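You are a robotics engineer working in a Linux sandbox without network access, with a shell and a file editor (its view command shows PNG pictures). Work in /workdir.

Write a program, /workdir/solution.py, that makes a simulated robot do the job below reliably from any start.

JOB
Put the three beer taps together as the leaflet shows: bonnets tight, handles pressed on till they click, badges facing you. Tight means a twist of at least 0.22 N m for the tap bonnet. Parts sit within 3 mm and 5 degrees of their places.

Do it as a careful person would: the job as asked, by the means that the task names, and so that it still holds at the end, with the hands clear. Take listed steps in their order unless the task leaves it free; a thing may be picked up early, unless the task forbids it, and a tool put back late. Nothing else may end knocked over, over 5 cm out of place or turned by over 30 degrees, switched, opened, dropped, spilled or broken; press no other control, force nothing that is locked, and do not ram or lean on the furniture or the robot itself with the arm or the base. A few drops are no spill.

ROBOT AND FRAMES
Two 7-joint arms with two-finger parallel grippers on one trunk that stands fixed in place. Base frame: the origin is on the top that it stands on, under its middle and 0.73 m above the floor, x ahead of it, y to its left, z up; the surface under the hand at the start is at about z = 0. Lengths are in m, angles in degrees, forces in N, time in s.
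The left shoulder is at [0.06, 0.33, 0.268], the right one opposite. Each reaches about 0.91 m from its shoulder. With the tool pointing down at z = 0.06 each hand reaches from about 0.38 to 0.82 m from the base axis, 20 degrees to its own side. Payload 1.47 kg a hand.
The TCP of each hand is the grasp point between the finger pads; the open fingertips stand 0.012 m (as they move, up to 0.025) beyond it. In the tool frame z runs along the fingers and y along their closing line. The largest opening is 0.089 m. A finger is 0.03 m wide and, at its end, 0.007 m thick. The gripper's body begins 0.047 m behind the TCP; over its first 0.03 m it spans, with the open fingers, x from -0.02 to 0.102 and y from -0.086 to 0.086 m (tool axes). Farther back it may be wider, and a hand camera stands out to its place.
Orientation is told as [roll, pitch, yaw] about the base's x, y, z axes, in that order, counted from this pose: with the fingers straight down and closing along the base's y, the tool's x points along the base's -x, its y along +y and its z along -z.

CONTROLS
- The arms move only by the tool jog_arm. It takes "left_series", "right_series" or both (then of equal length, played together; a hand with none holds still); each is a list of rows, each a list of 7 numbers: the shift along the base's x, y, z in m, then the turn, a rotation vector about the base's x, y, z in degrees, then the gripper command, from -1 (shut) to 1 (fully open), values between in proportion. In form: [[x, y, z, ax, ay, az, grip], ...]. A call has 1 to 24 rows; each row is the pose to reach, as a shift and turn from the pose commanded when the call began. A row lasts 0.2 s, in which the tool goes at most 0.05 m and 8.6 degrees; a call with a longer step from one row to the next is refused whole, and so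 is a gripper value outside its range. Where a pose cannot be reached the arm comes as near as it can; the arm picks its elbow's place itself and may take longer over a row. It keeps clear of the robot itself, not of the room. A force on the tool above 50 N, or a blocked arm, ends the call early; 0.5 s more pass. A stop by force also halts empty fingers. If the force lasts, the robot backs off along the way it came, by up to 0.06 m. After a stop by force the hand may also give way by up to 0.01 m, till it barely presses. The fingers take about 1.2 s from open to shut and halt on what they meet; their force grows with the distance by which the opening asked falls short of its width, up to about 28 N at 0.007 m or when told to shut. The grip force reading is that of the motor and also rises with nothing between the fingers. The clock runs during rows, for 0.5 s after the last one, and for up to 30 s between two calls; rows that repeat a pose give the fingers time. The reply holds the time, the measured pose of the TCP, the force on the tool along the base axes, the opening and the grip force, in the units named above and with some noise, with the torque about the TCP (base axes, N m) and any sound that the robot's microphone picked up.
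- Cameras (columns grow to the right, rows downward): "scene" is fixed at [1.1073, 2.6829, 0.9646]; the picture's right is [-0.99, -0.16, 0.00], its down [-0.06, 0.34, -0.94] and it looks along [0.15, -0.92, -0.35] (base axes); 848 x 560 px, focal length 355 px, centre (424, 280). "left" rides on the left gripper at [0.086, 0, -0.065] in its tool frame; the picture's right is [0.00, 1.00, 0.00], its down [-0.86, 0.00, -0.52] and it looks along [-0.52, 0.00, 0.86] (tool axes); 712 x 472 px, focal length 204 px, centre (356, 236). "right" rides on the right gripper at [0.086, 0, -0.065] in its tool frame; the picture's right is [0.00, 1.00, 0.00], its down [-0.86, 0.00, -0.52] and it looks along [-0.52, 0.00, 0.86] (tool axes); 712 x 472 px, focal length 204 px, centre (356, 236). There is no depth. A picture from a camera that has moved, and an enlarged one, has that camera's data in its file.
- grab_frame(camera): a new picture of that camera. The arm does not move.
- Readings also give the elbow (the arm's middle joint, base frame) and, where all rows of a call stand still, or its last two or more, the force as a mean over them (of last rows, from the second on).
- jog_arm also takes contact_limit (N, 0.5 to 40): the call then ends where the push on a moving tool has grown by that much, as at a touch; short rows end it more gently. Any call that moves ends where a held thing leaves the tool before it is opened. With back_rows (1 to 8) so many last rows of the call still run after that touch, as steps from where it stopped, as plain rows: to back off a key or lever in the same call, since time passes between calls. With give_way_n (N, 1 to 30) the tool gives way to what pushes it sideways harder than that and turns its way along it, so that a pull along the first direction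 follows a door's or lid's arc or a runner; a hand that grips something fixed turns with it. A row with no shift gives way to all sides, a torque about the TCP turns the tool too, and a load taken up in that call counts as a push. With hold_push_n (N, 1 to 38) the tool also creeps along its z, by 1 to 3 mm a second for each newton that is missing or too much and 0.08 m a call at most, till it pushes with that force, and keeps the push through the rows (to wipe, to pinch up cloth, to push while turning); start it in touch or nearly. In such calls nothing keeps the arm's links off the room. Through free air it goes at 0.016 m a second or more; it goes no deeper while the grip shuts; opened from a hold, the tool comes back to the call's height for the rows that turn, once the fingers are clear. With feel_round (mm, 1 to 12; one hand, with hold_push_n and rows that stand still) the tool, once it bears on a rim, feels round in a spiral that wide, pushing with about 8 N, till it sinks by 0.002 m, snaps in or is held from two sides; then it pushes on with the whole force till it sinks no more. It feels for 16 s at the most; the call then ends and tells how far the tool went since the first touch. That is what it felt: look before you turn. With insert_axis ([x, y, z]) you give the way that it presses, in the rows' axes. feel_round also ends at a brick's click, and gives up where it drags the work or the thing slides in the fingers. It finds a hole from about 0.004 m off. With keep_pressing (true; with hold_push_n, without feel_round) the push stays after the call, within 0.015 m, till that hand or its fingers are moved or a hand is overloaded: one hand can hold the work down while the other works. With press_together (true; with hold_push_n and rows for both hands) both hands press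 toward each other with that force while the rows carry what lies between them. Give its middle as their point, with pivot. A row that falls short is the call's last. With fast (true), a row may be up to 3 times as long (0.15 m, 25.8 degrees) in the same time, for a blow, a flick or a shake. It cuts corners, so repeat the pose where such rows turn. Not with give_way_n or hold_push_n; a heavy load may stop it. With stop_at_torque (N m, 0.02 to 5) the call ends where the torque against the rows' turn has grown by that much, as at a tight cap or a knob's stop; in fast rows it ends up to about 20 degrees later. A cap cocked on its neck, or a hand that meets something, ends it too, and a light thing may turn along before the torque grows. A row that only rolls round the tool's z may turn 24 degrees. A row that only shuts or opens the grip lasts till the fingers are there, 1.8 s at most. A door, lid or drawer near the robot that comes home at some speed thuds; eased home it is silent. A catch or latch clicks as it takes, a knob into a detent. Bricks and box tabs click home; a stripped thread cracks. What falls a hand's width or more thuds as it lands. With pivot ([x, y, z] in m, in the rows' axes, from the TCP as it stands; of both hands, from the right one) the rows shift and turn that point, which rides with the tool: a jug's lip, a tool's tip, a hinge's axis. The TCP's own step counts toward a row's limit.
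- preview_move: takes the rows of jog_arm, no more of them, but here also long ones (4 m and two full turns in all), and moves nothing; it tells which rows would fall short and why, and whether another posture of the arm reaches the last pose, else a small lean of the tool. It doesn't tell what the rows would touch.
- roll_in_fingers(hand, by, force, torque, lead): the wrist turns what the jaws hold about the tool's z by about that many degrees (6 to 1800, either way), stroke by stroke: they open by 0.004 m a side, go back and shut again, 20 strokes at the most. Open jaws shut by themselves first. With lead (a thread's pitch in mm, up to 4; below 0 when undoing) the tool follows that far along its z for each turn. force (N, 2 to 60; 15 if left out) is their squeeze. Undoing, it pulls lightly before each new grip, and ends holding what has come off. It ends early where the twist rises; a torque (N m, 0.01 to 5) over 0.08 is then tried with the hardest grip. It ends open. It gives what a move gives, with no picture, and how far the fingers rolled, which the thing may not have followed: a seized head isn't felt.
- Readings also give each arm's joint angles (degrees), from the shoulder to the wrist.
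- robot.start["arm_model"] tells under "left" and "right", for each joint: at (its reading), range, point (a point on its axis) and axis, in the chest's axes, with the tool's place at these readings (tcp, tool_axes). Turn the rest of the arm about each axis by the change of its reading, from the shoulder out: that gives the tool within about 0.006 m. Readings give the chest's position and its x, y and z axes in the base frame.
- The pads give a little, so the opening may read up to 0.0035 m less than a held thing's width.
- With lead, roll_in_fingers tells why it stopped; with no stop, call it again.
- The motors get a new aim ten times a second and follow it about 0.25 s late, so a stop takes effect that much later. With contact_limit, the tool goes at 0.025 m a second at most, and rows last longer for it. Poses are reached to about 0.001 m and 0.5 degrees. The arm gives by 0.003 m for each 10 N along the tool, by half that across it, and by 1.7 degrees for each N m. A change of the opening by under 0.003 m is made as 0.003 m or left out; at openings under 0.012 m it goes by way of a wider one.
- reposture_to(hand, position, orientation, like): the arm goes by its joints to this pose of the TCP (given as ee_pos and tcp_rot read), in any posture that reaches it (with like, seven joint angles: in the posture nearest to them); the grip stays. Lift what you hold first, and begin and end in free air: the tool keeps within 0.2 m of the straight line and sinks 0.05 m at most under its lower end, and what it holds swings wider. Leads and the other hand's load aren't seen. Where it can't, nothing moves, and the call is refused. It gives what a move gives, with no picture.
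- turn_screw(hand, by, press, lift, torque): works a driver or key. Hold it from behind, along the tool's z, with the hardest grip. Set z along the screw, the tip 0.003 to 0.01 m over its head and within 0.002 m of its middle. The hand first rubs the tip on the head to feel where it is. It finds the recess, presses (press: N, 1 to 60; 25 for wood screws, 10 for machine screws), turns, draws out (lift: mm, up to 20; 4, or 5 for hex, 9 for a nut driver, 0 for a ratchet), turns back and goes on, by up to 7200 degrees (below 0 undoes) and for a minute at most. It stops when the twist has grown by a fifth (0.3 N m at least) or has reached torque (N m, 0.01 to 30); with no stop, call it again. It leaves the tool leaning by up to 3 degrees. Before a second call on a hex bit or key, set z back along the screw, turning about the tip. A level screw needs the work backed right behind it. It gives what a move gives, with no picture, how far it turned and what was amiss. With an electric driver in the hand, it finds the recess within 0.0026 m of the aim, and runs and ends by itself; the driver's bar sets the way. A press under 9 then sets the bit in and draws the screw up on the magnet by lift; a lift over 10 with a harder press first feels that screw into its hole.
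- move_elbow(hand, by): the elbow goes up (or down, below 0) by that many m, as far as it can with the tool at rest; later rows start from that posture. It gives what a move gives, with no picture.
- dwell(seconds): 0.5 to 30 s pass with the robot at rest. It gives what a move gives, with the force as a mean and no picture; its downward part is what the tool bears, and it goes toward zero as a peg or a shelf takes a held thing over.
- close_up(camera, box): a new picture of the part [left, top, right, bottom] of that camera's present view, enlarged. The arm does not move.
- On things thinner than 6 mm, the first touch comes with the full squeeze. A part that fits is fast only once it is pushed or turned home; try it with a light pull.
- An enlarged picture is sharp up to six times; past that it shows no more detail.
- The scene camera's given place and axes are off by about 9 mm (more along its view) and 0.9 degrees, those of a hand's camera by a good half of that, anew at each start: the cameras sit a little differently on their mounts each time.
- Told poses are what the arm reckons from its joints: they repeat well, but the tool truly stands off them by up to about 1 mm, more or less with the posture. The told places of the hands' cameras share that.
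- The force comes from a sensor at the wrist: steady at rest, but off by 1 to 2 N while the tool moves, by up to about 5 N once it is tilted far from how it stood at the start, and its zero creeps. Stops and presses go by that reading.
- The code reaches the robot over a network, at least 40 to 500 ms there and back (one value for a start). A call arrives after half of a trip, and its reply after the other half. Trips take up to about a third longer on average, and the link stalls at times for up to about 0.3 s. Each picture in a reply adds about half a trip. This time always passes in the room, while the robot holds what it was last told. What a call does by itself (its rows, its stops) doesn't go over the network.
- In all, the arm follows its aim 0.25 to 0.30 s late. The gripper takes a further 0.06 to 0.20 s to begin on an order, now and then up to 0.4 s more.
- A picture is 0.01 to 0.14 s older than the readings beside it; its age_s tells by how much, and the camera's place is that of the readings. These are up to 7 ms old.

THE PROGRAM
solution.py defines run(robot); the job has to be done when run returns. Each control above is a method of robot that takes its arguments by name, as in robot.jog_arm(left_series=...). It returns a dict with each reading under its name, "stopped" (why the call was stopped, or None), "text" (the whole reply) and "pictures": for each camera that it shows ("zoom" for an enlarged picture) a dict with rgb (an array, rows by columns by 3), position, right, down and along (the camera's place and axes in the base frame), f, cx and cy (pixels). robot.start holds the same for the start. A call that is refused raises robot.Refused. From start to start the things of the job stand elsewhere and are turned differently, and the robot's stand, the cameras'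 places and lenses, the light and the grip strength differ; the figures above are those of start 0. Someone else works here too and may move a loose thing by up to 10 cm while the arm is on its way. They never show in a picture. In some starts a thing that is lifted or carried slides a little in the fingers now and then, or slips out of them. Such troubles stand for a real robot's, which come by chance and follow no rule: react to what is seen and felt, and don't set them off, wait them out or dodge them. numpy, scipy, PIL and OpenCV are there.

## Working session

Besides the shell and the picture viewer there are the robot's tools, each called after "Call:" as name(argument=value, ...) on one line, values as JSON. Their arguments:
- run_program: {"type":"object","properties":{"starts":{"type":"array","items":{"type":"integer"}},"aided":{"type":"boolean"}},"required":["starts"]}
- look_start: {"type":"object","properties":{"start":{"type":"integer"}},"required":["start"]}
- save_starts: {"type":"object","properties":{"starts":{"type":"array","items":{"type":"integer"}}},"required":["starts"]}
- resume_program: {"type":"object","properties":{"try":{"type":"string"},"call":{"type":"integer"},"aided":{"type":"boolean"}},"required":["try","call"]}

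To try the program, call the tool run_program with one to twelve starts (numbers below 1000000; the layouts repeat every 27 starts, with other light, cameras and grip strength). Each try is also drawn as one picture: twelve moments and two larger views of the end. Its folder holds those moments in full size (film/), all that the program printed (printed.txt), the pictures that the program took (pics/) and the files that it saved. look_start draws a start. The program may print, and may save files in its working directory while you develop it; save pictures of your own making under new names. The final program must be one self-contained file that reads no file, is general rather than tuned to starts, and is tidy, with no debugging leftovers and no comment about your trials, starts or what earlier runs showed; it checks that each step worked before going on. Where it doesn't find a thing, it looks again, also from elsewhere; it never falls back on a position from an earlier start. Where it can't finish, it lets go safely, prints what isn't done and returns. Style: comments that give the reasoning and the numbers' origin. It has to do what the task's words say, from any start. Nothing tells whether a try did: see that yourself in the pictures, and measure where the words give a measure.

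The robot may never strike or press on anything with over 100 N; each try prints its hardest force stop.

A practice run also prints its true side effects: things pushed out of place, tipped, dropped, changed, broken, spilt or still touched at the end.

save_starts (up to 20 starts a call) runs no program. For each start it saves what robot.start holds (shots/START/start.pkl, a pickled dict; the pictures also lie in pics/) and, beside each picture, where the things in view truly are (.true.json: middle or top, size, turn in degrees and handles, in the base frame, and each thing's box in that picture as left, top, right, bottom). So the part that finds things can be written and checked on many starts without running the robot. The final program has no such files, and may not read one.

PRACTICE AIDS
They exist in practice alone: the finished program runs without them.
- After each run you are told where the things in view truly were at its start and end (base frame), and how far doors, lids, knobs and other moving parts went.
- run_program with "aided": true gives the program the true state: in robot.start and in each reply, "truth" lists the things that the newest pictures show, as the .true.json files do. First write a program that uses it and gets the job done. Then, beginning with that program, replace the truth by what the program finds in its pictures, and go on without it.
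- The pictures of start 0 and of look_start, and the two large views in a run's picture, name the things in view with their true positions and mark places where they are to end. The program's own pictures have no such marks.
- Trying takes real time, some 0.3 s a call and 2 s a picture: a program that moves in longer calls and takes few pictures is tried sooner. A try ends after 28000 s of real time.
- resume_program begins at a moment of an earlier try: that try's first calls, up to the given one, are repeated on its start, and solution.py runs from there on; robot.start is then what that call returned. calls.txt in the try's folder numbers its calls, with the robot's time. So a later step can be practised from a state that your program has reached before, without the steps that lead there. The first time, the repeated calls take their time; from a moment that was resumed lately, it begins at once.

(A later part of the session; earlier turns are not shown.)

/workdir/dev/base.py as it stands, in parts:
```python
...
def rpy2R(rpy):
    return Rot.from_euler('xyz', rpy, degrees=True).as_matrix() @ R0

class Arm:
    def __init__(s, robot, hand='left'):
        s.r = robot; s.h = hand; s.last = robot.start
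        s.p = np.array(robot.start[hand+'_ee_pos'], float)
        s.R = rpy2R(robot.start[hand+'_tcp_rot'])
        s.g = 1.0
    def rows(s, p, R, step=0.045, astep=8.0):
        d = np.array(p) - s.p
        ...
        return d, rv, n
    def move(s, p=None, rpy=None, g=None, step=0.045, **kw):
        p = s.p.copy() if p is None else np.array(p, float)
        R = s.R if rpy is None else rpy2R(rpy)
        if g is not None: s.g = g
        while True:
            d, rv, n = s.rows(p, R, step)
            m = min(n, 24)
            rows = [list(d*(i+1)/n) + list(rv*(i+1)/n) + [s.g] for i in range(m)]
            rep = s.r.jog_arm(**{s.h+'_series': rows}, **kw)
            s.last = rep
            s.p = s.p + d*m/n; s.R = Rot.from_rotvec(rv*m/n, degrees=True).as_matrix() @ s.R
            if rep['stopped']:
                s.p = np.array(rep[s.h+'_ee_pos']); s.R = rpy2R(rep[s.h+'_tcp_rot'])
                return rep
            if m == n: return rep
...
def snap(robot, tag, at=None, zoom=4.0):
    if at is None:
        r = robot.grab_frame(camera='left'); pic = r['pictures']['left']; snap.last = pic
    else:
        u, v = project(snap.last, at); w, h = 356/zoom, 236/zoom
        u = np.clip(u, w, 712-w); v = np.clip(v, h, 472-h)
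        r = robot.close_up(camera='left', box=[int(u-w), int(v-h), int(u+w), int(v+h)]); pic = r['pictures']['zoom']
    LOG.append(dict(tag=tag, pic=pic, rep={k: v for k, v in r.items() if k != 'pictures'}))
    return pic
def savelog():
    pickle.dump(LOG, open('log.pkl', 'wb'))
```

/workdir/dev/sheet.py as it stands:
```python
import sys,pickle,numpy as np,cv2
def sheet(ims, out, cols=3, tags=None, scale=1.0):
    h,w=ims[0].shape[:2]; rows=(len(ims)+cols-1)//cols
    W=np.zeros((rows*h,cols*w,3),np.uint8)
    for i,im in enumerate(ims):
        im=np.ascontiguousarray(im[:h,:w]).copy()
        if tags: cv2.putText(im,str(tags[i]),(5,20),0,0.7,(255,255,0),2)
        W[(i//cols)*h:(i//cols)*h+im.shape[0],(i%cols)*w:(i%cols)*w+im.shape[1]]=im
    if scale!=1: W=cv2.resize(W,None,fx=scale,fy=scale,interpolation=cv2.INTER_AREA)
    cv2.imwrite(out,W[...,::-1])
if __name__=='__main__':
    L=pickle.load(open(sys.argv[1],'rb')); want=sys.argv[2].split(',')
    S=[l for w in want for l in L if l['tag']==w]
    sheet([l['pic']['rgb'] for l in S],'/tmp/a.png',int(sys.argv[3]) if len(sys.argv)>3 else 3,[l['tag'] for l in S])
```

Call:
run_program(starts=[0], aided=true)

```text
start 0: the program ran to its end; ended at 33 s after 25 calls; force stops 0; side effects: none; picture: runs/007_start0/film.png
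truly, at the start (base frame, m): tap piston middle [0.196, 0.294, 0.047], turned 73.0 degrees; red seal middle [0.258, 0.275, 0.013], turned 73.0 degrees; brass collar middle [0.304, 0.822, 0.014], turned 92.0 degrees; teal badge middle [0.411, 0.732, 0.048], turned 84.0 degrees; tap piston middle [0.212, 0.346, 0.047], turned 73.0 degrees; red seal middle [0.274, 0.328, 0.013], turned 73.0 degrees; brass collar middle [0.303, 0.877, 0.014], turned 92.0 degrees; orange badge middle [0.392, 0.553, 0.048], turned 84.0 degrees; tap piston middle [0.227, 0.399, 0.047], turned 73.0 degrees; red seal middle [0.29, 0.38, 0.013], turned 73.0 degrees; brass collar middle [0.301, 0.932, 0.014], turned 92.0 degrees; purple badge middle [0.401, 0.642, 0.048], turned 84.0 degrees; tap bonnet middle [0.316, 0.252, 0.019], turned 73.0 degrees; teal tap handle middle [0.237, 0.875, 0.049], turned 92.0 degrees; tap bonnet middle [0.333, 0.31, 0.019], turned 73.0 degrees; orange tap handle middle [0.235, 0.93, 0.049], turned 92.0 degrees
truly, at the end (base frame, m): tap piston middle [0.196, 0.294, 0.047], turned 73.0 degrees; red seal middle [0.258, 0.275, 0.013], turned 73.0 degrees; teal badge middle [0.411, 0.732, 0.048], turned 84.0 degrees; tap piston middle [0.212, 0.346, 0.047], turned 73.0 degrees; red seal middle [0.274, 0.328, 0.013], turned 73.0 degrees; orange badge middle [0.392, 0.553, 0.048], turned 84.0 degrees; tap piston middle [0.227, 0.399, 0.047], turned 73.0 degrees; red seal middle [0.29, 0.38, 0.013], turned 73.0 degrees; purple badge middle [0.401, 0.642, 0.048], turned 84.0 degrees; tap bonnet middle [0.316, 0.252, 0.019], turned 73.0 degrees; teal tap handle middle [0.237, 0.875, 0.049], turned 92.0 degrees; tap bonnet middle [0.333, 0.31, 0.019], turned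 73.0 degrees; orange tap handle middle [0.235, 0.93, 0.049], turned 92.0 degrees; tap bonnet middle [0.351, 0.368, 0.019], turned 73.0 degrees; purple tap handle middle [0.238, 0.82, 0.049], turned 92.0 degrees; piston board middle [0.274, 0.328, 0.009], turned 73.0 degrees
```

```bash
cd /workdir; python3 dev/sheet.py runs/007_start0/log.pkl bore,socket,tapside,badgefront2,tapside2,collar,handle,bonnet,seal,piston,font,b1 3; python3 -c "
import pickle
L=pickle.load(open('runs/007_start0/log.pkl','rb'))
seen={}
for l in L:
    tr=l['rep'].get('truth')
    tr=tr['things'] if isinstance(tr,dict) else tr
    for t in tr or []:
        seen[t['name']]=t
for k,t in seen.items(): print(t)
print([k for k in L[0]['rep']])
"
```

```text
{'name': 'tap piston', 'centre': [0.227, 0.399, 0.047], 'size': [0.016, 0.016, 0.077], 'yaw': 73.0, 'tilt': 0, 'foot_top_z': [0.008, 0.085]}
{'name': 'red seal', 'centre': [0.29, 0.38, 0.013], 'size': [0.022, 0.022, 0.009], 'yaw': 73.0, 'tilt': 0, 'foot_top_z': [0.008, 0.017]}
{'name': 'brass collar', 'centre': [0.301, 0.932, 0.014], 'size': [0.02, 0.02, 0.012], 'yaw': 92.0, 'tilt': 0, 'foot_top_z': [0.008, 0.02]}
{'name': 'teal badge', 'centre': [0.411, 0.732, 0.048], 'size': [0.06, 0.008, 0.079], 'yaw': 84.0, 'tilt': 0, 'foot_top_z': [0.008, 0.087]}
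{'name': 'orange badge', 'centre': [0.392, 0.553, 0.048], 'size': [0.06, 0.008, 0.079], 'yaw': 84.0, 'tilt': 0, 'foot_top_z': [0.008, 0.087]}
{'name': 'purple badge', 'centre': [0.401, 0.642, 0.048], 'size': [0.06, 0.008, 0.079], 'yaw': 84.0, 'tilt': 0, 'foot_top_z': [0.008, 0.087]}
{'name': 'tap bonnet', 'centre': [0.351, 0.368, 0.019], 'size': [0.036, 0.036, 0.021], 'yaw': 73.0, 'tilt': 0, 'foot_top_z': [0.008, 0.029]}
{'name': 'teal tap handle', 'centre': [0.237, 0.875, 0.049], 'size': [0.025, 0.025, 0.082], 'yaw': 92.0, 'tilt': 0, 'foot_top_z': [0.008, 0.09]}
{'name': 'orange tap handle', 'centre': [0.235, 0.93, 0.049], 'size': [0.025, 0.025, 0.082], 'yaw': 92.0, 'tilt': 0, 'foot_top_z': [0.008, 0.09]}
{'name': 'purple tap handle', 'centre': [0.238, 0.82, 0.049], 'size': [0.025, 0.025, 0.082], 'yaw': 92.0, 'tilt': 0, 'foot_top_z': [0.008, 0.09]}
{'name': 'piston board', 'centre': [0.274, 0.328, 0.009], 'size': [0.164, 0.19, 0.018], 'yaw': 73.0, 'tilt': 0, 'foot_top_z': [0.0, 0.018]}
['stopped', 'text', 'taken', 'truth']
```

View /tmp/a.png

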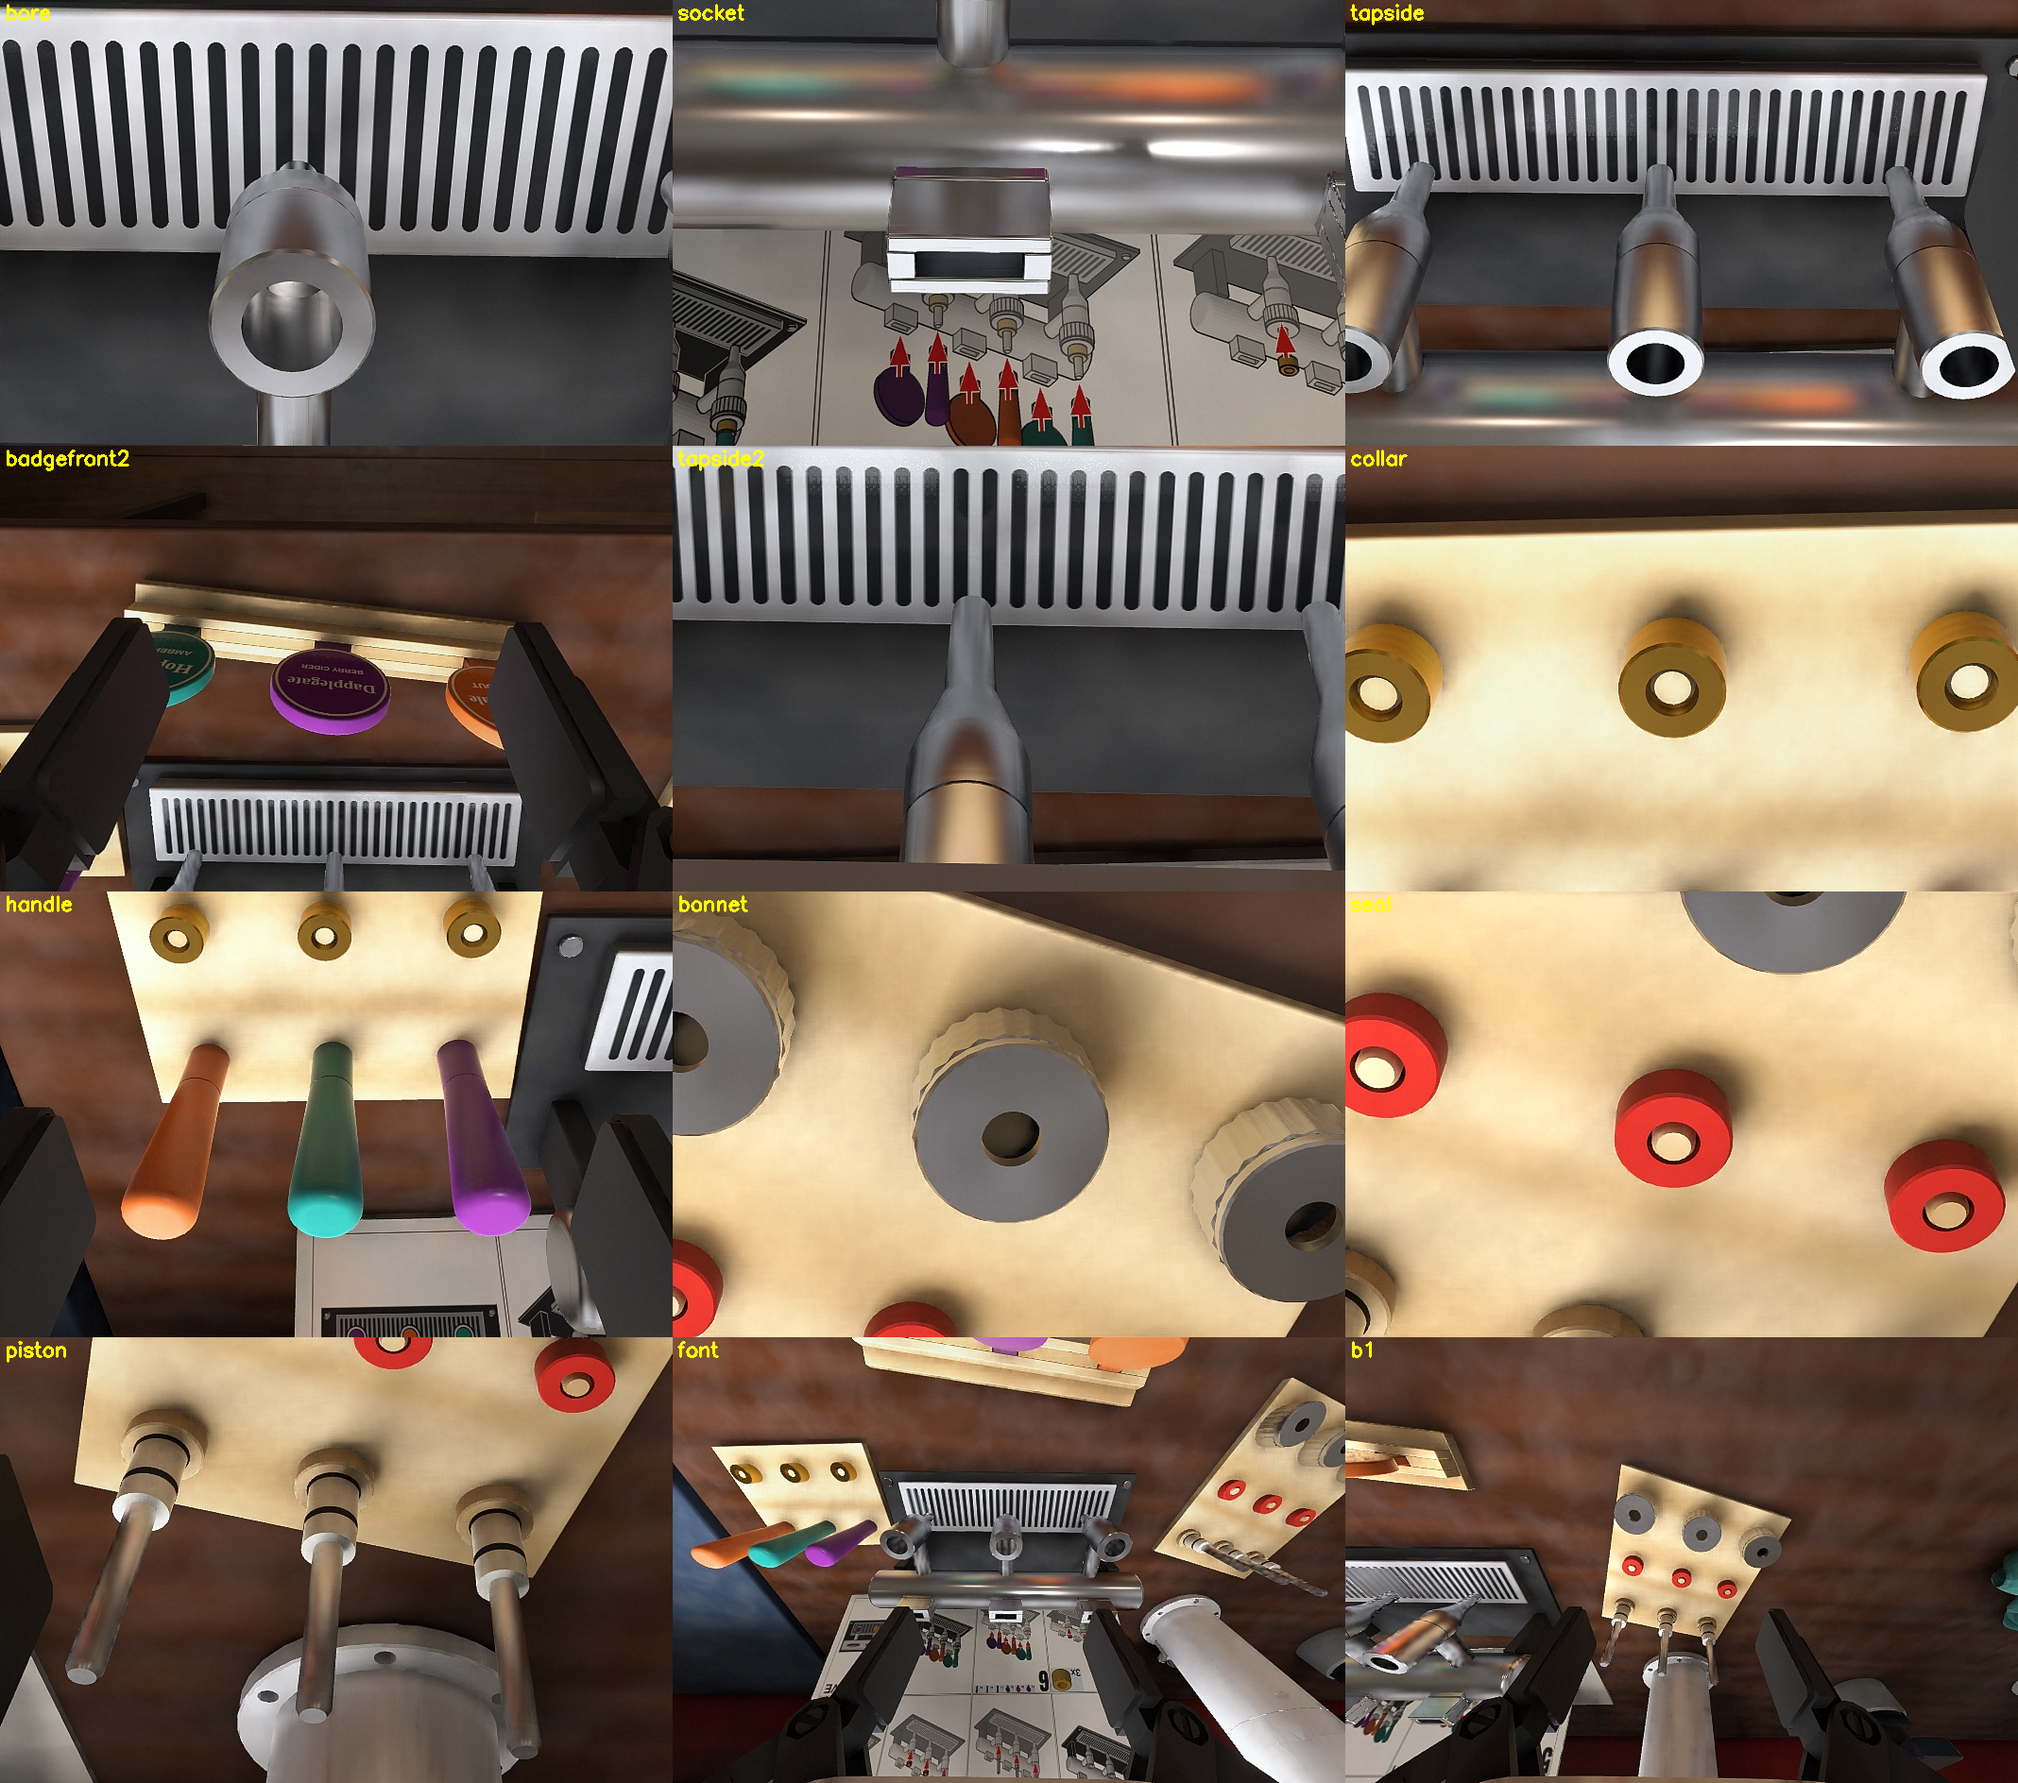

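```bash
cd /workdir; python3 -c "
import sys,pickle; sys.path.insert(0,'dev')
from sheet import *
ims=[pickle.load(open(f'shots/{s}/start.pkl','rb'))['pictures']['left']['rgb'][90:350,110:600] for s in range(20)]
sheet(ims,'/tmp/a.png',4,list(range(20)))
print([pickle.load(open(f'shots/{s}/start.pkl','rb'))['pictures']['left']['rgb'].shape for s in range(3)])
for s in range(0,20,4):
    d=pickle.load(open(f'shots/{s}/start.pkl','rb')); print({k:v for k,v in d['pictures']['scene'].items() if k!='rgb'})
"
```

```text
[(472, 712, 3), (472, 712, 3), (472, 712, 3)]
{'position': array([1.1073, 2.6829, 0.9646]), 'right': array([-0.9865, -0.164 ,  0.    ]), 'down': array([-0.0571,  0.3432, -0.9375]), 'along': array([ 0.1537, -0.9248, -0.3479]), 'f': 355.0, 'cx': 424.0, 'cy': 280.0, 'age_s': 0.039}
{'position': array([1.4898, 2.7622, 1.0728]), 'right': array([-0.9967, -0.0812,  0.    ]), 'down': array([-0.0301,  0.3696, -0.9287]), 'along': array([ 0.0754, -0.9256, -0.3708]), 'f': 365.3, 'cx': 424.0, 'cy': 280.0, 'age_s': 0.044}
{'position': array([ 3.003 , -1.7589,  0.6665]), 'right': array([0.9871, 0.1599, 0.    ]), 'down': array([ 0.0208, -0.1282, -0.9915]), 'along': array([-0.1586,  0.9788, -0.1299]), 'f': 331.6, 'cx': 424.0, 'cy': 280.0, 'age_s': 0.097}
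{'position': array([3.1466, 2.3828, 1.5185]), 'right': array([-0.9624,  0.2716,  0.    ]), 'down': array([ 0.1373,  0.4865, -0.8628]), 'along': array([-0.2344, -0.8304, -0.5055]), 'f': 362.0, 'cx': 424.0, 'cy': 280.0, 'age_s': 0.034}
{'position': array([1.6466, 2.845 , 0.9735]), 'right': array([-0.9991, -0.0429,  0.    ]), 'down': array([-0.0136,  0.3171, -0.9483]), 'along': array([ 0.0407, -0.9474, -0.3173]), 'f': 370.0, 'cx': 424.0, 'cy': 280.0, 'age_s': 0.09}
```

View /tmp/a.png

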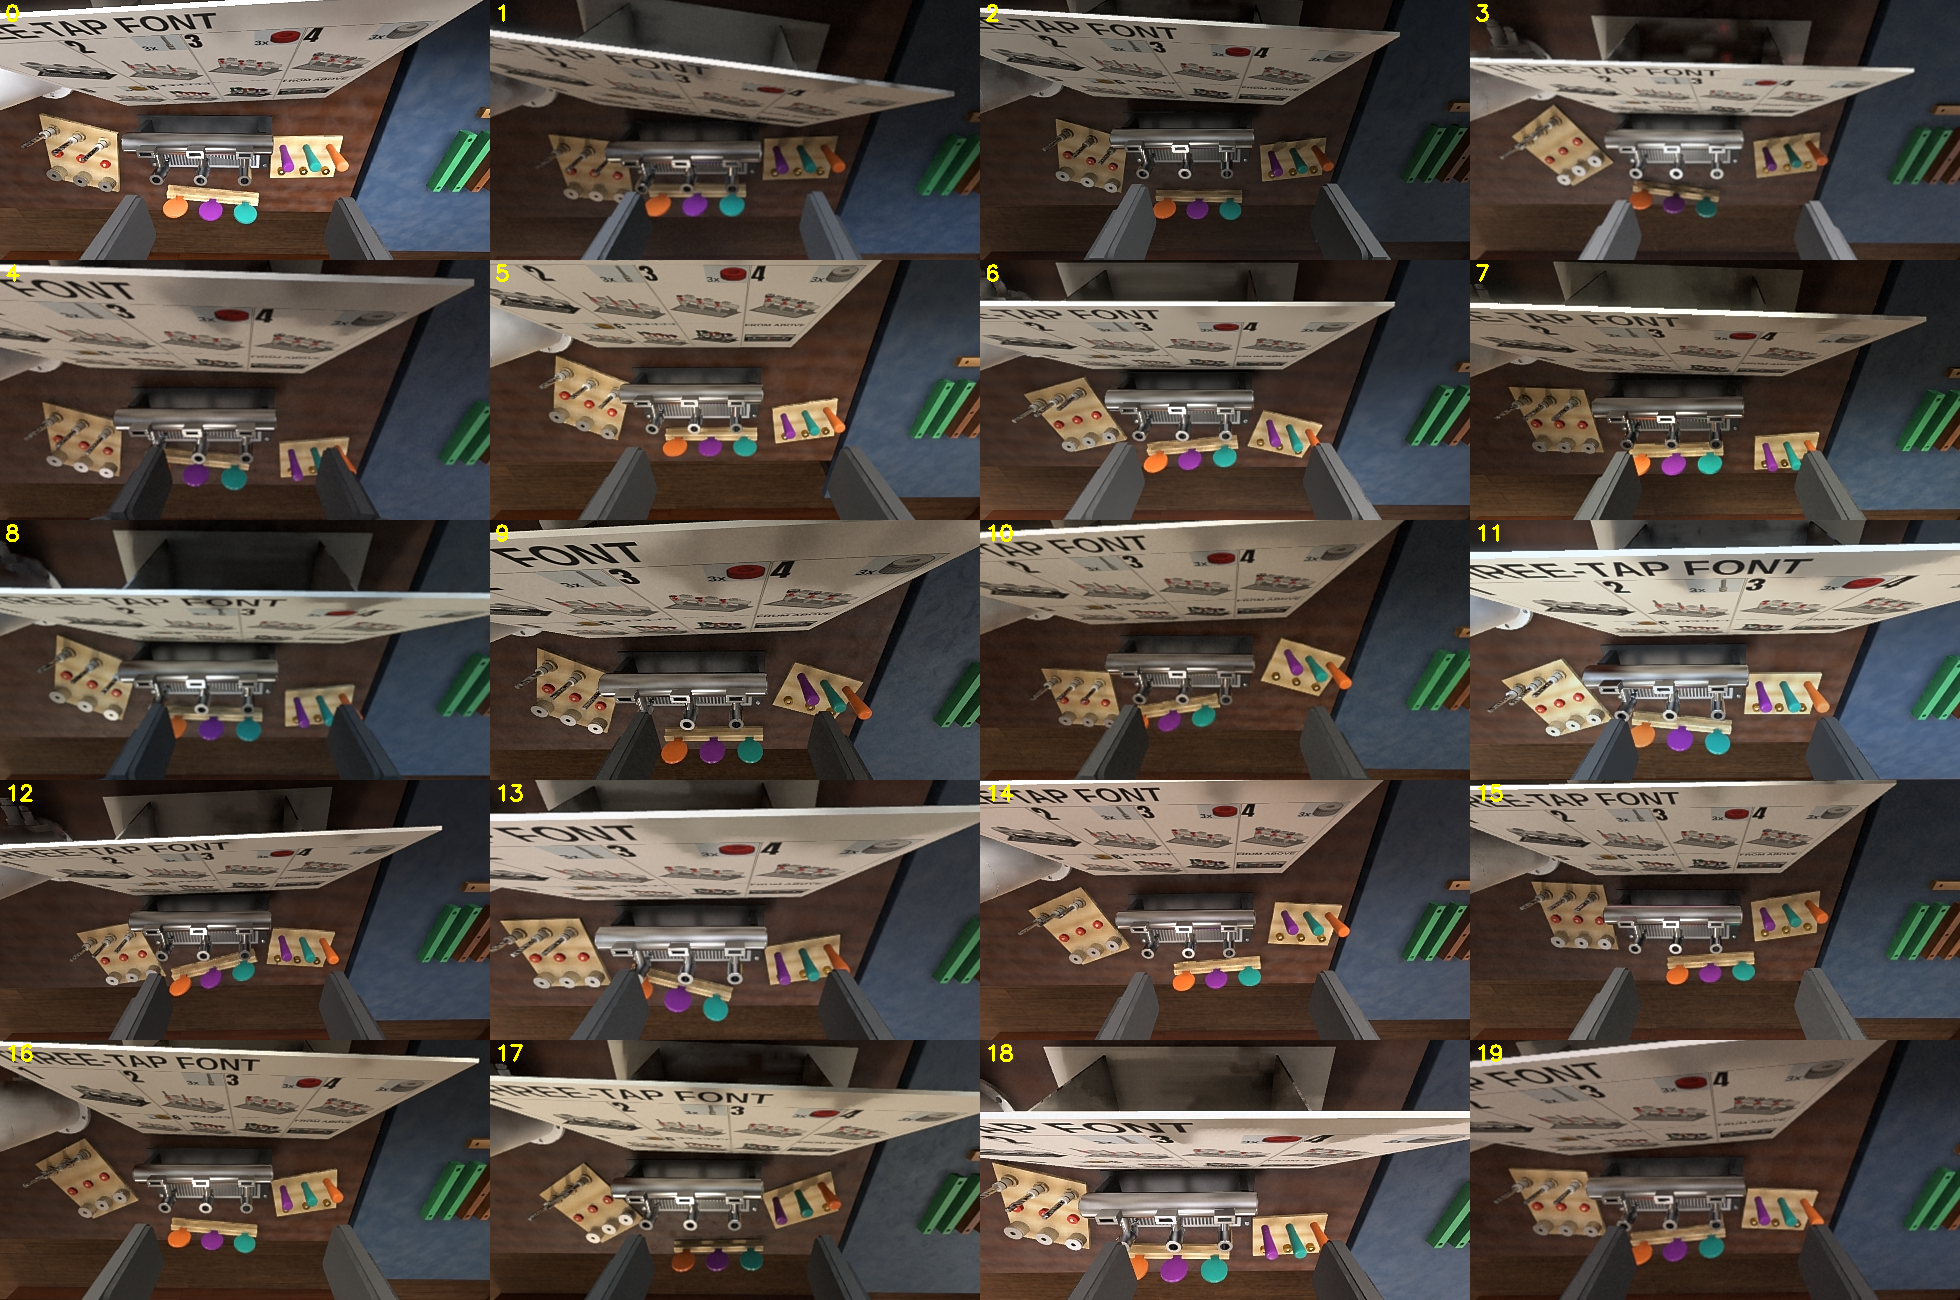

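```bash
cd /workdir; python3 - <<'EOF'
s=open('dev/base.py').read()
s=s.replace("LOG.append(dict(tag=tag, pic=pic, rep=","LOG.append(dict(tag=tag, pic=pic, arm={k: v for k, v in snap.arm.last.items() if k != 'pictures'}, rep=")
s=s.replace("        s.g = 1.0\n","        s.g = 1.0; snap.arm = s\n")
s=s.replace("    def move(s, p=None","    def settle(s):\n        s.last = s.r.jog_arm(**{s.h+'_series': [[0,0,0,0,0,0,s.g]]*2})\n    def move(s, p=None")
open('dev/base.py','w').write(s)
EOF
cat dev/base.py > solution.py; cat >> solution.py <<'EOF'
def run(robot):
    a = Arm(robot)
    F=[0.26,0.64,0.11]
    def view(tag,p,rpy,zs=()):
        a.move(p,rpy=rpy); a.settle(); snap(robot,tag)
        for i,(P,z) in enumerate(zs): snap(robot,tag+'z%d'%i,P,z)
    a.move([0.28,0.66,0.32])
    view('f0',[0.29,0.64,0.23],[0,0,0],[(F,2.2)])
    view('f90',[0.26,0.64,0.23],[0,0,-90],[(F,2.2)])
    view('f180',[0.24,0.64,0.22],[0,0,-180],[(F,2.2)])
    view('f270',[0.26,0.64,0.23],[0,0,-270],[(F,2.2)])
    view('ft',[0.22,0.64,0.24],[0,-25,-180],[([0.07,0.68,0.09],2.0)])
    view('top',[0.26,0.62,0.33],[0,12,-180])
    view('badge',[0.38,0.64,0.20],[0,0,-90],[([0.38,0.64,0.05],2)])
    view('b2',[0.27,0.89,0.20],[0,0,-180],[([0.28,0.89,0.03],2.5)])
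    a.move([0.3,0.64,0.26])
    view('b1',[0.29,0.35,0.20],[0,0,-180],[([0.27,0.35,0.02],2.5)])
    savelog()
EOF
```

```text
(no output)
```

Call:
run_program(starts=[0,1,3,8,13,18], aided=true)

```text
start 0: the program ran to its end; ended at 56 s after 37 calls; force stops 0; side effects: none; picture: runs/008_start0/film.png
truly, at the start (base frame, m): tap piston middle [0.196, 0.294, 0.047], turned 73.0 degrees; red seal middle [0.258, 0.275, 0.013], turned 73.0 degrees; brass collar middle [0.304, 0.822, 0.014], turned 92.0 degrees; teal badge middle [0.411, 0.732, 0.048], turned 84.0 degrees; tap piston middle [0.212, 0.346, 0.047], turned 73.0 degrees; red seal middle [0.274, 0.328, 0.013], turned 73.0 degrees; brass collar middle [0.303, 0.877, 0.014], turned 92.0 degrees; orange badge middle [0.392, 0.553, 0.048], turned 84.0 degrees; tap piston middle [0.227, 0.399, 0.047], turned 73.0 degrees; red seal middle [0.29, 0.38, 0.013], turned 73.0 degrees; brass collar middle [0.301, 0.932, 0.014], turned 92.0 degrees; purple badge middle [0.401, 0.642, 0.048], turned 84.0 degrees; tap bonnet middle [0.316, 0.252, 0.019], turned 73.0 degrees; teal tap handle middle [0.237, 0.875, 0.049], turned 92.0 degrees; tap bonnet middle [0.333, 0.31, 0.019], turned 73.0 degrees; orange tap handle middle [0.235, 0.93, 0.049], turned 92.0 degrees
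truly, at the end (base frame, m): tap piston middle [0.196, 0.294, 0.047], turned 73.0 degrees; red seal middle [0.258, 0.275, 0.013], turned 73.0 degrees; teal badge middle [0.411, 0.732, 0.048], turned 84.0 degrees; tap piston middle [0.212, 0.346, 0.047], turned 73.0 degrees; red seal middle [0.274, 0.328, 0.013], turned 73.0 degrees; orange badge middle [0.392, 0.553, 0.048], turned 84.0 degrees; tap piston middle [0.227, 0.399, 0.047], turned 73.0 degrees; red seal middle [0.29, 0.38, 0.013], turned 73.0 degrees; purple badge middle [0.401, 0.642, 0.048], turned 84.0 degrees; tap bonnet middle [0.316, 0.252, 0.019], turned 73.0 degrees; teal tap handle middle [0.237, 0.875, 0.049], turned 92.0 degrees; tap bonnet middle [0.333, 0.31, 0.019], turned 73.0 degrees; orange tap handle middle [0.235, 0.93, 0.049], turned 92.0 degrees; tap bonnet middle [0.351, 0.368, 0.019], turned 73.0 degrees; purple tap handle middle [0.238, 0.82, 0.049], turned 92.0 degrees; piston board middle [0.274, 0.328, 0.009], turned 73.0 degrees

start 1: the program ran to its end; ended at 52 s after 37 calls; force stops 0; side effects: none; picture: runs/008_start1/film.png
truly, at the start (base frame, m): tap piston middle [0.221, 0.345, 0.047], turned 82.0 degrees; red seal middle [0.286, 0.336, 0.013], turned 82.0 degrees; brass collar middle [0.291, 0.834, 0.014], turned 92.0 degrees; teal badge middle [0.357, 0.729, 0.048], turned 90.0 degrees; tap piston middle [0.229, 0.399, 0.047], turned 82.0 degrees; red seal middle [0.293, 0.39, 0.013], turned 82.0 degrees; brass collar middle [0.289, 0.889, 0.014], turned 92.0 degrees; orange badge middle [0.357, 0.549, 0.048], turned 90.0 degrees; tap piston middle [0.237, 0.454, 0.047], turned 82.0 degrees; red seal middle [0.301, 0.445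, 0.013], turned 82.0 degrees; brass collar middle [0.287, 0.944, 0.014], turned 92.0 degrees; purple badge middle [0.357, 0.639, 0.048], turned 90.0 degrees; tap bonnet middle [0.346, 0.322, 0.019], turned 82.0 degrees; teal tap handle middle [0.223, 0.886, 0.049], turned 92.0 degrees; tap bonnet middle [0.355, 0.382, 0.019], turned 82.0 degrees; orange tap handle middle [0.221, 0.941, 0.049], turned 92.0 degrees
truly, at the end (base frame, m): tap piston middle [0.221, 0.345, 0.047], turned 82.0 degrees; red seal middle [0.286, 0.336, 0.013], turned 82.0 degrees; teal badge middle [0.357, 0.729, 0.048], turned 90.0 degrees; tap piston middle [0.229, 0.399, 0.047], turned 82.0 degrees; red seal middle [0.293, 0.39, 0.013], turned 82.0 degrees; orange badge middle [0.357, 0.549, 0.048], turned 90.0 degrees; tap piston middle [0.237, 0.454, 0.047], turned 82.0 degrees; red seal middle [0.301, 0.445, 0.013], turned 82.0 degrees; purple badge middle [0.357, 0.639, 0.048], turned 90.0 degrees; tap bonnet middle [0.346, 0.322, 0.019], turned 82.0 degrees; teal tap handle middle [0.223, 0.886, 0.049], turned 92.0 degrees; tap bonnet middle [0.355, 0.382, 0.019], turned 82.0 degrees; orange tap handle middle [0.221, 0.941, 0.049], turned 92.0 degrees; tap bonnet middle [0.363, 0.442, 0.019], turned 82.0 degrees; purple tap handle middle [0.225, 0.831, 0.049], turned 92.0 degrees; piston board middle [0.293, 0.39, 0.009], turned 82.0 degrees

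start 3: the program ran to its end; ended at 48 s after 37 calls; force stops 0; side effects: none; picture: runs/008_start3/film.png
truly, at the start (base frame, m): tap piston middle [0.232, 0.248, 0.047], turned 121.0 degrees; red seal middle [0.288, 0.281, 0.013], turned 121.0 degrees; brass collar middle [0.319, 0.866, 0.014], turned 100.0 degrees; teal badge middle [0.418, 0.7, 0.048], turned 80.0 degrees; tap piston middle [0.204, 0.295, 0.047], turned 121.0 degrees; red seal middle [0.259, 0.329, 0.013], turned 121.0 degrees; brass collar middle [0.31, 0.921, 0.014], turned 100.0 degrees; orange badge middle [0.389, 0.523, 0.048], turned 80.0 degrees; tap piston middle [0.175, 0.343, 0.047], turned 121.0 degrees; red seal middle [0.231, 0.376, 0.013], turned 121.0 degrees; brass collar middle [0.301, 0.975, 0.014], turned 100.0 degrees; purple badge middle [0.404, 0.612, 0.048], turned 80.0 degrees; tap bonnet middle [0.344, 0.309, 0.019], turned 121.0 degrees; teal tap handle middle [0.245, 0.91, 0.049], turned 100.0 degrees; tap bonnet middle [0.313, 0.36, 0.019], turned 121.0 degrees; orange tap handle middle [0.236, 0.964, 0.049], turned 100.0 degrees
truly, at the end (base frame, m): tap piston middle [0.232, 0.248, 0.047], turned 121.0 degrees; red seal middle [0.288, 0.281, 0.013], turned 121.0 degrees; teal badge middle [0.418, 0.7, 0.048], turned 80.0 degrees; tap piston middle [0.204, 0.295, 0.047], turned 121.0 degrees; red seal middle [0.259, 0.329, 0.013], turned 121.0 degrees; orange badge middle [0.389, 0.523, 0.048], turned 80.0 degrees; tap piston middle [0.175, 0.343, 0.047], turned 121.0 degrees; red seal middle [0.231, 0.376, 0.013], turned 121.0 degrees; purple badge middle [0.404, 0.612, 0.048], turned 80.0 degrees; tap bonnet middle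 [0.344, 0.309, 0.019], turned 121.0 degrees; teal tap handle middle [0.245, 0.91, 0.049], turned 100.0 degrees; tap bonnet middle [0.313, 0.36, 0.019], turned 121.0 degrees; orange tap handle middle [0.236, 0.964, 0.049], turned 100.0 degrees; tap bonnet middle [0.281, 0.412, 0.019], turned 121.0 degrees; purple tap handle middle [0.254, 0.855, 0.049], turned 100.0 degrees; piston board middle [0.259, 0.329, 0.009], turned 121.0 degrees

start 8: the program ran to its end; ended at 51 s after 37 calls; force stops 0; side effects: none; picture: runs/008_start8/film.png
truly, at the start (base frame, m): tap piston middle [0.184, 0.347, 0.047], turned 62.0 degrees; red seal middle [0.241, 0.316, 0.013], turned 62.0 degrees; brass collar middle [0.382, 0.858, 0.014], turned 96.0 degrees; teal badge middle [0.37, 0.732, 0.048], turned 88.0 degrees; tap piston middle [0.209, 0.395, 0.047], turned 62.0 degrees; red seal middle [0.267, 0.365, 0.013], turned 62.0 degrees; brass collar middle [0.377, 0.913, 0.014], turned 96.0 degrees; orange badge middle [0.363, 0.552, 0.048], turned 88.0 degrees; tap piston middle [0.235, 0.444, 0.047], turned 62.0 degrees; red seal middle [0.293, 0.413, 0.013], turned 62.0 degrees; purple badge middle [0.367, 0.642, 0.048], turned 88.0 degrees; tap bonnet middle [0.293, 0.282, 0.019], turned 62.0 degrees; teal tap handle middle [0.311, 0.906, 0.049], turned 96.0 degrees; tap bonnet middle [0.322, 0.336, 0.019], turned 62.0 degrees; orange tap handle middle [0.305, 0.961, 0.049], turned 96.0 degrees; tap bonnet middle [0.35, 0.389, 0.019], turned 62.0 degrees
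truly, at the end (base frame, m): tap piston middle [0.184, 0.347, 0.047], turned 62.0 degrees; red seal middle [0.241, 0.316, 0.013], turned 62.0 degrees; teal badge middle [0.37, 0.732, 0.048], turned 88.0 degrees; tap piston middle [0.209, 0.395, 0.047], turned 62.0 degrees; red seal middle [0.267, 0.365, 0.013], turned 62.0 degrees; orange badge middle [0.363, 0.552, 0.048], turned 88.0 degrees; tap piston middle [0.235, 0.444, 0.047], turned 62.0 degrees; red seal middle [0.293, 0.413, 0.013], turned 62.0 degrees; purple badge middle [0.367, 0.642, 0.048], turned 88.0 degrees; tap bonnet middle [0.293, 0.282, 0.019], turned 62.0 degrees; tap bonnet middle [0.322, 0.336, 0.019], turned 62.0 degrees; tap bonnet middle [0.35, 0.389, 0.019], turned 62.0 degrees; piston board middle [0.267, 0.365, 0.009], turned 62.0 degrees; badge rest middle [0.367, 0.642, 0.01], turned 88.0 degrees; teal t-shirt middle [0.295, -0.132, 0.026], its own corners (two of the hem, then the upper outer ends) [[0.35, -0.109, 0.006], [0.325, -0.156, 0.002], [0.286, -0.098, 0.001], [0.297, -0.278, 0.007]], the middle of its top edge [0.256, -0.17, 0.002], 21% lying open; leaflet middle [0.064, 0.721, 0.133], turned 89.0 degrees

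start 13: the program ran to its end; ended at 41 s after 37 calls; force stops 0; side effects: none; picture: runs/008_start13/film.png
truly, at the start (base frame, m): tap piston middle [0.222, 0.276, 0.047], turned 92.0 degrees; red seal middle [0.287, 0.278, 0.013], turned 92.0 degrees; teal badge middle [0.404, 0.683, 0.048], turned 69.0 degrees; tap piston middle [0.22, 0.331, 0.047], turned 92.0 degrees; red seal middle [0.285, 0.333, 0.013], turned 92.0 degrees; brass collar middle [0.336, 0.894, 0.014], turned 102.0 degrees; orange badge middle [0.341, 0.515, 0.048], turned 69.0 degrees; tap piston middle [0.218, 0.386, 0.047], turned 92.0 degrees; red seal middle [0.283, 0.388, 0.013], turned 92.0 degrees; brass collar middle [0.325, 0.948, 0.014], turned 102.0 degrees; purple badge middle [0.373, 0.599, 0.048], turned 69.0 degrees; tap bonnet middle [0.349, 0.274, 0.019], turned 92.0 degrees; teal tap handle middle [0.272, 0.881, 0.049], turned 102.0 degrees; tap bonnet middle [0.347, 0.335, 0.019], turned 92.0 degrees; orange tap handle middle [0.261, 0.934, 0.049], turned 102.0 degrees; tap bonnet middle [0.345, 0.395, 0.019], turned 92.0 degrees
truly, at the end (base frame, m): tap piston middle [0.222, 0.276, 0.047], turned 92.0 degrees; red seal middle [0.287, 0.278, 0.013], turned 92.0 degrees; teal badge middle [0.404, 0.683, 0.048], turned 69.0 degrees; tap piston middle [0.22, 0.331, 0.047], turned 92.0 degrees; red seal middle [0.285, 0.333, 0.013], turned 92.0 degrees; orange badge middle [0.341, 0.515, 0.048], turned 69.0 degrees; tap piston middle [0.218, 0.386, 0.047], turned 92.0 degrees; red seal middle [0.283, 0.388, 0.013], turned 92.0 degrees; purple badge middle [0.373, 0.599, 0.048], turned 69.0 degrees; tap bonnet middle [0.349, 0.274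, 0.019], turned 92.0 degrees; teal tap handle middle [0.272, 0.881, 0.049], turned 102.0 degrees; tap bonnet middle [0.347, 0.335, 0.019], turned 92.0 degrees; orange tap handle middle [0.261, 0.934, 0.049], turned 102.0 degrees; tap bonnet middle [0.345, 0.395, 0.019], turned 92.0 degrees; purple tap handle middle [0.283, 0.827, 0.049], turned 102.0 degrees; piston board middle [0.285, 0.333, 0.009], turned 92.0 degrees

start 18: the program ran to its end; ended at 44 s after 37 calls; force stops 0; side effects: none; picture: runs/008_start18/film.png
truly, at the start (base frame, m): tap piston middle [0.177, 0.317, 0.047], turned 73.0 degrees; red seal middle [0.239, 0.298, 0.013], turned 73.0 degrees; brass collar middle [0.37, 0.825, 0.014], turned 94.0 degrees; teal badge middle [0.385, 0.705, 0.048], turned 89.0 degrees; tap piston middle [0.193, 0.369, 0.047], turned 73.0 degrees; red seal middle [0.255, 0.35, 0.013], turned 73.0 degrees; brass collar middle [0.367, 0.88, 0.014], turned 94.0 degrees; orange badge middle [0.381, 0.525, 0.048], turned 89.0 degrees; tap piston middle [0.209, 0.422, 0.047], turned 73.0 degrees; red seal middle [0.272, 0.403, 0.013], turned 73.0 degrees; brass collar middle [0.363, 0.935, 0.014], turned 94.0 degrees; purple badge middle [0.383, 0.615, 0.048], turned 89.0 degrees; tap bonnet middle [0.297, 0.274, 0.019], turned 73.0 degrees; teal tap handle middle [0.301, 0.876, 0.049], turned 94.0 degrees; tap bonnet middle [0.315, 0.332, 0.019], turned 73.0 degrees; orange tap handle middle [0.297, 0.931, 0.049], turned 94.0 degrees
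truly, at the end (base frame, m): tap piston middle [0.177, 0.317, 0.047], turned 73.0 degrees; red seal middle [0.239, 0.298, 0.013], turned 73.0 degrees; teal badge middle [0.385, 0.705, 0.048], turned 89.0 degrees; tap piston middle [0.193, 0.369, 0.047], turned 73.0 degrees; red seal middle [0.255, 0.35, 0.013], turned 73.0 degrees; orange badge middle [0.381, 0.525, 0.048], turned 89.0 degrees; tap piston middle [0.209, 0.422, 0.047], turned 73.0 degrees; red seal middle [0.272, 0.403, 0.013], turned 73.0 degrees; purple badge middle [0.383, 0.615, 0.048], turned 89.0 degrees; tap bonnet middle [0.297, 0.274, 0.019], turned 73.0 degrees; teal tap handle middle [0.301, 0.876, 0.049], turned 94.0 degrees; tap bonnet middle [0.315, 0.332, 0.019], turned 73.0 degrees; orange tap handle middle [0.297, 0.931, 0.049], turned 94.0 degrees; tap bonnet middle [0.332, 0.39, 0.019], turned 73.0 degrees; purple tap handle middle [0.304, 0.821, 0.049], turned 94.0 degrees; piston board middle [0.255, 0.35, 0.009], turned 73.0 degrees
```

```bash
cd /workdir; python3 dev/sheet.py runs/008_start8/log.pkl f0z0,f90z0,f180z0,f270z0,ftz0,top,badgez0,b2z0,b1z0 3; python3 -c "
import pickle,sys,numpy as np
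sys.path.insert(0,'dev')
from base import *
np.set_printoptions(precision=4,suppress=True,linewidth=150)
for s in (0,8):
  L=pickle.load(open(f'runs/008_start{s}/log.pkl','rb'))
  for l in L:
    if 'z' in l['tag']: continue
    p=l['pic']; a=l['arm']; R=rpy2R(a['left_tcp_rot'])
    print(l['tag'],R.T@(p['position']-a['left_ee_pos']),R.T@p['along'],R.T@p['right'],a['left_ee_pos'],a['left_tcp_rot'])
seen={}
for s in (0,1,3,8,13,18):
  for l in pickle.load(open(f'runs/008_start{s}/log.pkl','rb')):
    tr=l['rep'].get('truth'); tr=tr['things'] if isinstance(tr,dict) else tr
    for t in tr or []:
        if not any(k in t['name'] for k in ('tap piston','seal','bonnet','collar',' badge','tap handle','shirt')): seen[(t['name'],s)]=t
for k,t in sorted(seen.items()): print(k,t['centre'],t['size'],t['yaw'])
"
```

```text
f0 [ 0.0866 -0.0001 -0.0653] [-0.5178 -0.0003  0.8555] [0.0006 1.     0.0007] [0.2898, 0.6405, 0.2304] [0.0, 0.0, -0.1]
f90 [ 0.0864 -0.     -0.0653] [-0.5184  0.001   0.8552] [-0.0003  1.     -0.0014] [0.2596, 0.6401, 0.2301] [0.1, 0.1, -90.1]
f180 [ 0.0861  0.0003 -0.0654] [-0.516   0.0001  0.8567] [-0.0008  1.     -0.0006] [0.2401, 0.6399, 0.2199] [0.1, 0.0, 179.9]
f270 [ 0.0859  0.0003 -0.0652] [-0.5157 -0.0011  0.8568] [0.0006 1.     0.0016] [0.2602, 0.6399, 0.2303] [0.1, -0.1, 89.9]
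ft [ 0.0857 -0.0003 -0.0653] [-0.5159  0.002   0.8567] [ 0.0003  1.     -0.0022] [0.2199, 0.6397, 0.2401] [0.3, -25.1, 179.8]
top [ 0.0862  0.0002 -0.0655] [-0.5171  0.0011  0.856 ] [ 0.      1.     -0.0011] [0.2596, 0.6205, 0.3299] [-0.2, 12.0, 179.7]
badge [ 0.0865 -0.0004 -0.0653] [-0.5187  0.0017  0.855 ] [ 0.0009  1.     -0.0014] [0.3801, 0.6399, 0.2006] [0.0, 0.0, -90.0]
b2 [ 0.086  -0.0002 -0.0653] [-0.5169  0.0009  0.856 ] [-0.     1.    -0.001] [0.2696, 0.8899, 0.2002] [0.2, 0.0, -180.0]
b1 [ 0.0862  0.     -0.0655] [-0.517   0.0006  0.856 ] [-0.0003  1.     -0.0009] [0.2895, 0.35, 0.2] [0.2, 0.0, 180.0]
f0 [ 0.0865  0.0001 -0.0653] [-0.5173 -0.0012  0.8558] [-0.0003  1.      0.0011] [0.2898, 0.64, 0.2303] [0.0, 0.0, 0.0]
f90 [ 0.0864 -0.0005 -0.0653] [-0.5182  0.0002  0.8552] [-0.0003  1.     -0.0004] [0.26, 0.6403, 0.2301] [0.1, 0.1, -90.0]
f180 [ 0.0862  0.     -0.0655] [-0.5169  0.0011  0.8561] [ 0.0004  1.     -0.0011] [0.2397, 0.6407, 0.2201] [0.1, 0.0, -180.0]
f270 [ 0.0865  0.0005 -0.0654] [-0.5155 -0.0006  0.8568] [-0.0007  1.      0.0003] [0.2598, 0.6405, 0.2303] [0.1, -0.1, 90.0]
ft [ 0.086 -0.    -0.065] [-0.5172  0.001   0.8558] [-0.0005  1.     -0.0016] [0.2197, 0.6401, 0.2401] [-0.3, -24.8, -180.0]
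top [ 0.0862 -0.0003 -0.065 ] [-0.5173  0.0009  0.8559] [-0.0003  1.     -0.0013] [0.26, 0.6201, 0.3303] [-0.3, 11.8, 179.9]
badge [ 0.0865  0.0002 -0.0655] [-0.5183  0.0004  0.8552] [-0.      1.     -0.0004] [0.3801, 0.6403, 0.2003] [-0.2, 0.1, -90.2]
b2 [ 0.0862  0.0003 -0.0652] [-0.5173  0.0006  0.8558] [-0.0004  1.     -0.0009] [0.2695, 0.8904, 0.2] [0.0, 0.1, -179.8]
b1 [ 0.086   0.0001 -0.0652] [-0.5172  0.0001  0.8559] [-0.0007  1.     -0.0006] [0.2901, 0.3504, 0.1998] [0.0, 0.1, -179.8]
('badge rest', 0) [0.401, 0.642, 0.01] [0.25, 0.044, 0.02] 84.0
('badge rest', 1) [0.357, 0.639, 0.01] [0.25, 0.044, 0.02] 90.0
('badge rest', 3) [0.404, 0.612, 0.01] [0.25, 0.044, 0.02] 80.0
('badge rest', 8) [0.367, 0.642, 0.01] [0.25, 0.044, 0.02] 88.0
('badge rest', 13) [0.373, 0.599, 0.01] [0.25, 0.044, 0.02] 69.0
('badge rest', 18) [0.383, 0.615, 0.01] [0.25, 0.044, 0.02] 89.0
('handle board', 8) [0.344, 0.909, 0.009] [0.164, 0.12, 0.018] 96.0
('handle board', 18) [0.334, 0.878, 0.009] [0.164, 0.12, 0.018] 94.0
('leaflet', 0) [0.031, 0.681, 0.133] [0.42, 0.193, 0.265] 93.0
('leaflet', 3) [0.062, 0.698, 0.133] [0.42, 0.193, 0.265] 89.0
('leaflet', 8) [0.064, 0.721, 0.133] [0.42, 0.193, 0.265] 89.0
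('leaflet', 13) [0.048, 0.647, 0.133] [0.42, 0.193, 0.265] 91.0
('leaflet', 18) [0.06, 0.682, 0.133] [0.42, 0.193, 0.265] 90.0
('piston board', 0) [0.274, 0.328, 0.009] [0.164, 0.19, 0.018] 73.0
('piston board', 1) [0.293, 0.39, 0.009] [0.164, 0.19, 0.018] 82.0
('piston board', 3) [0.259, 0.329, 0.009] [0.164, 0.19, 0.018] 121.0
('piston board', 8) [0.267, 0.365, 0.009] [0.164, 0.19, 0.018] 62.0
('piston board', 13) [0.285, 0.333, 0.009] [0.164, 0.19, 0.018] 92.0
('piston board', 18) [0.255, 0.35, 0.009] [0.164, 0.19, 0.018] 73.0
```

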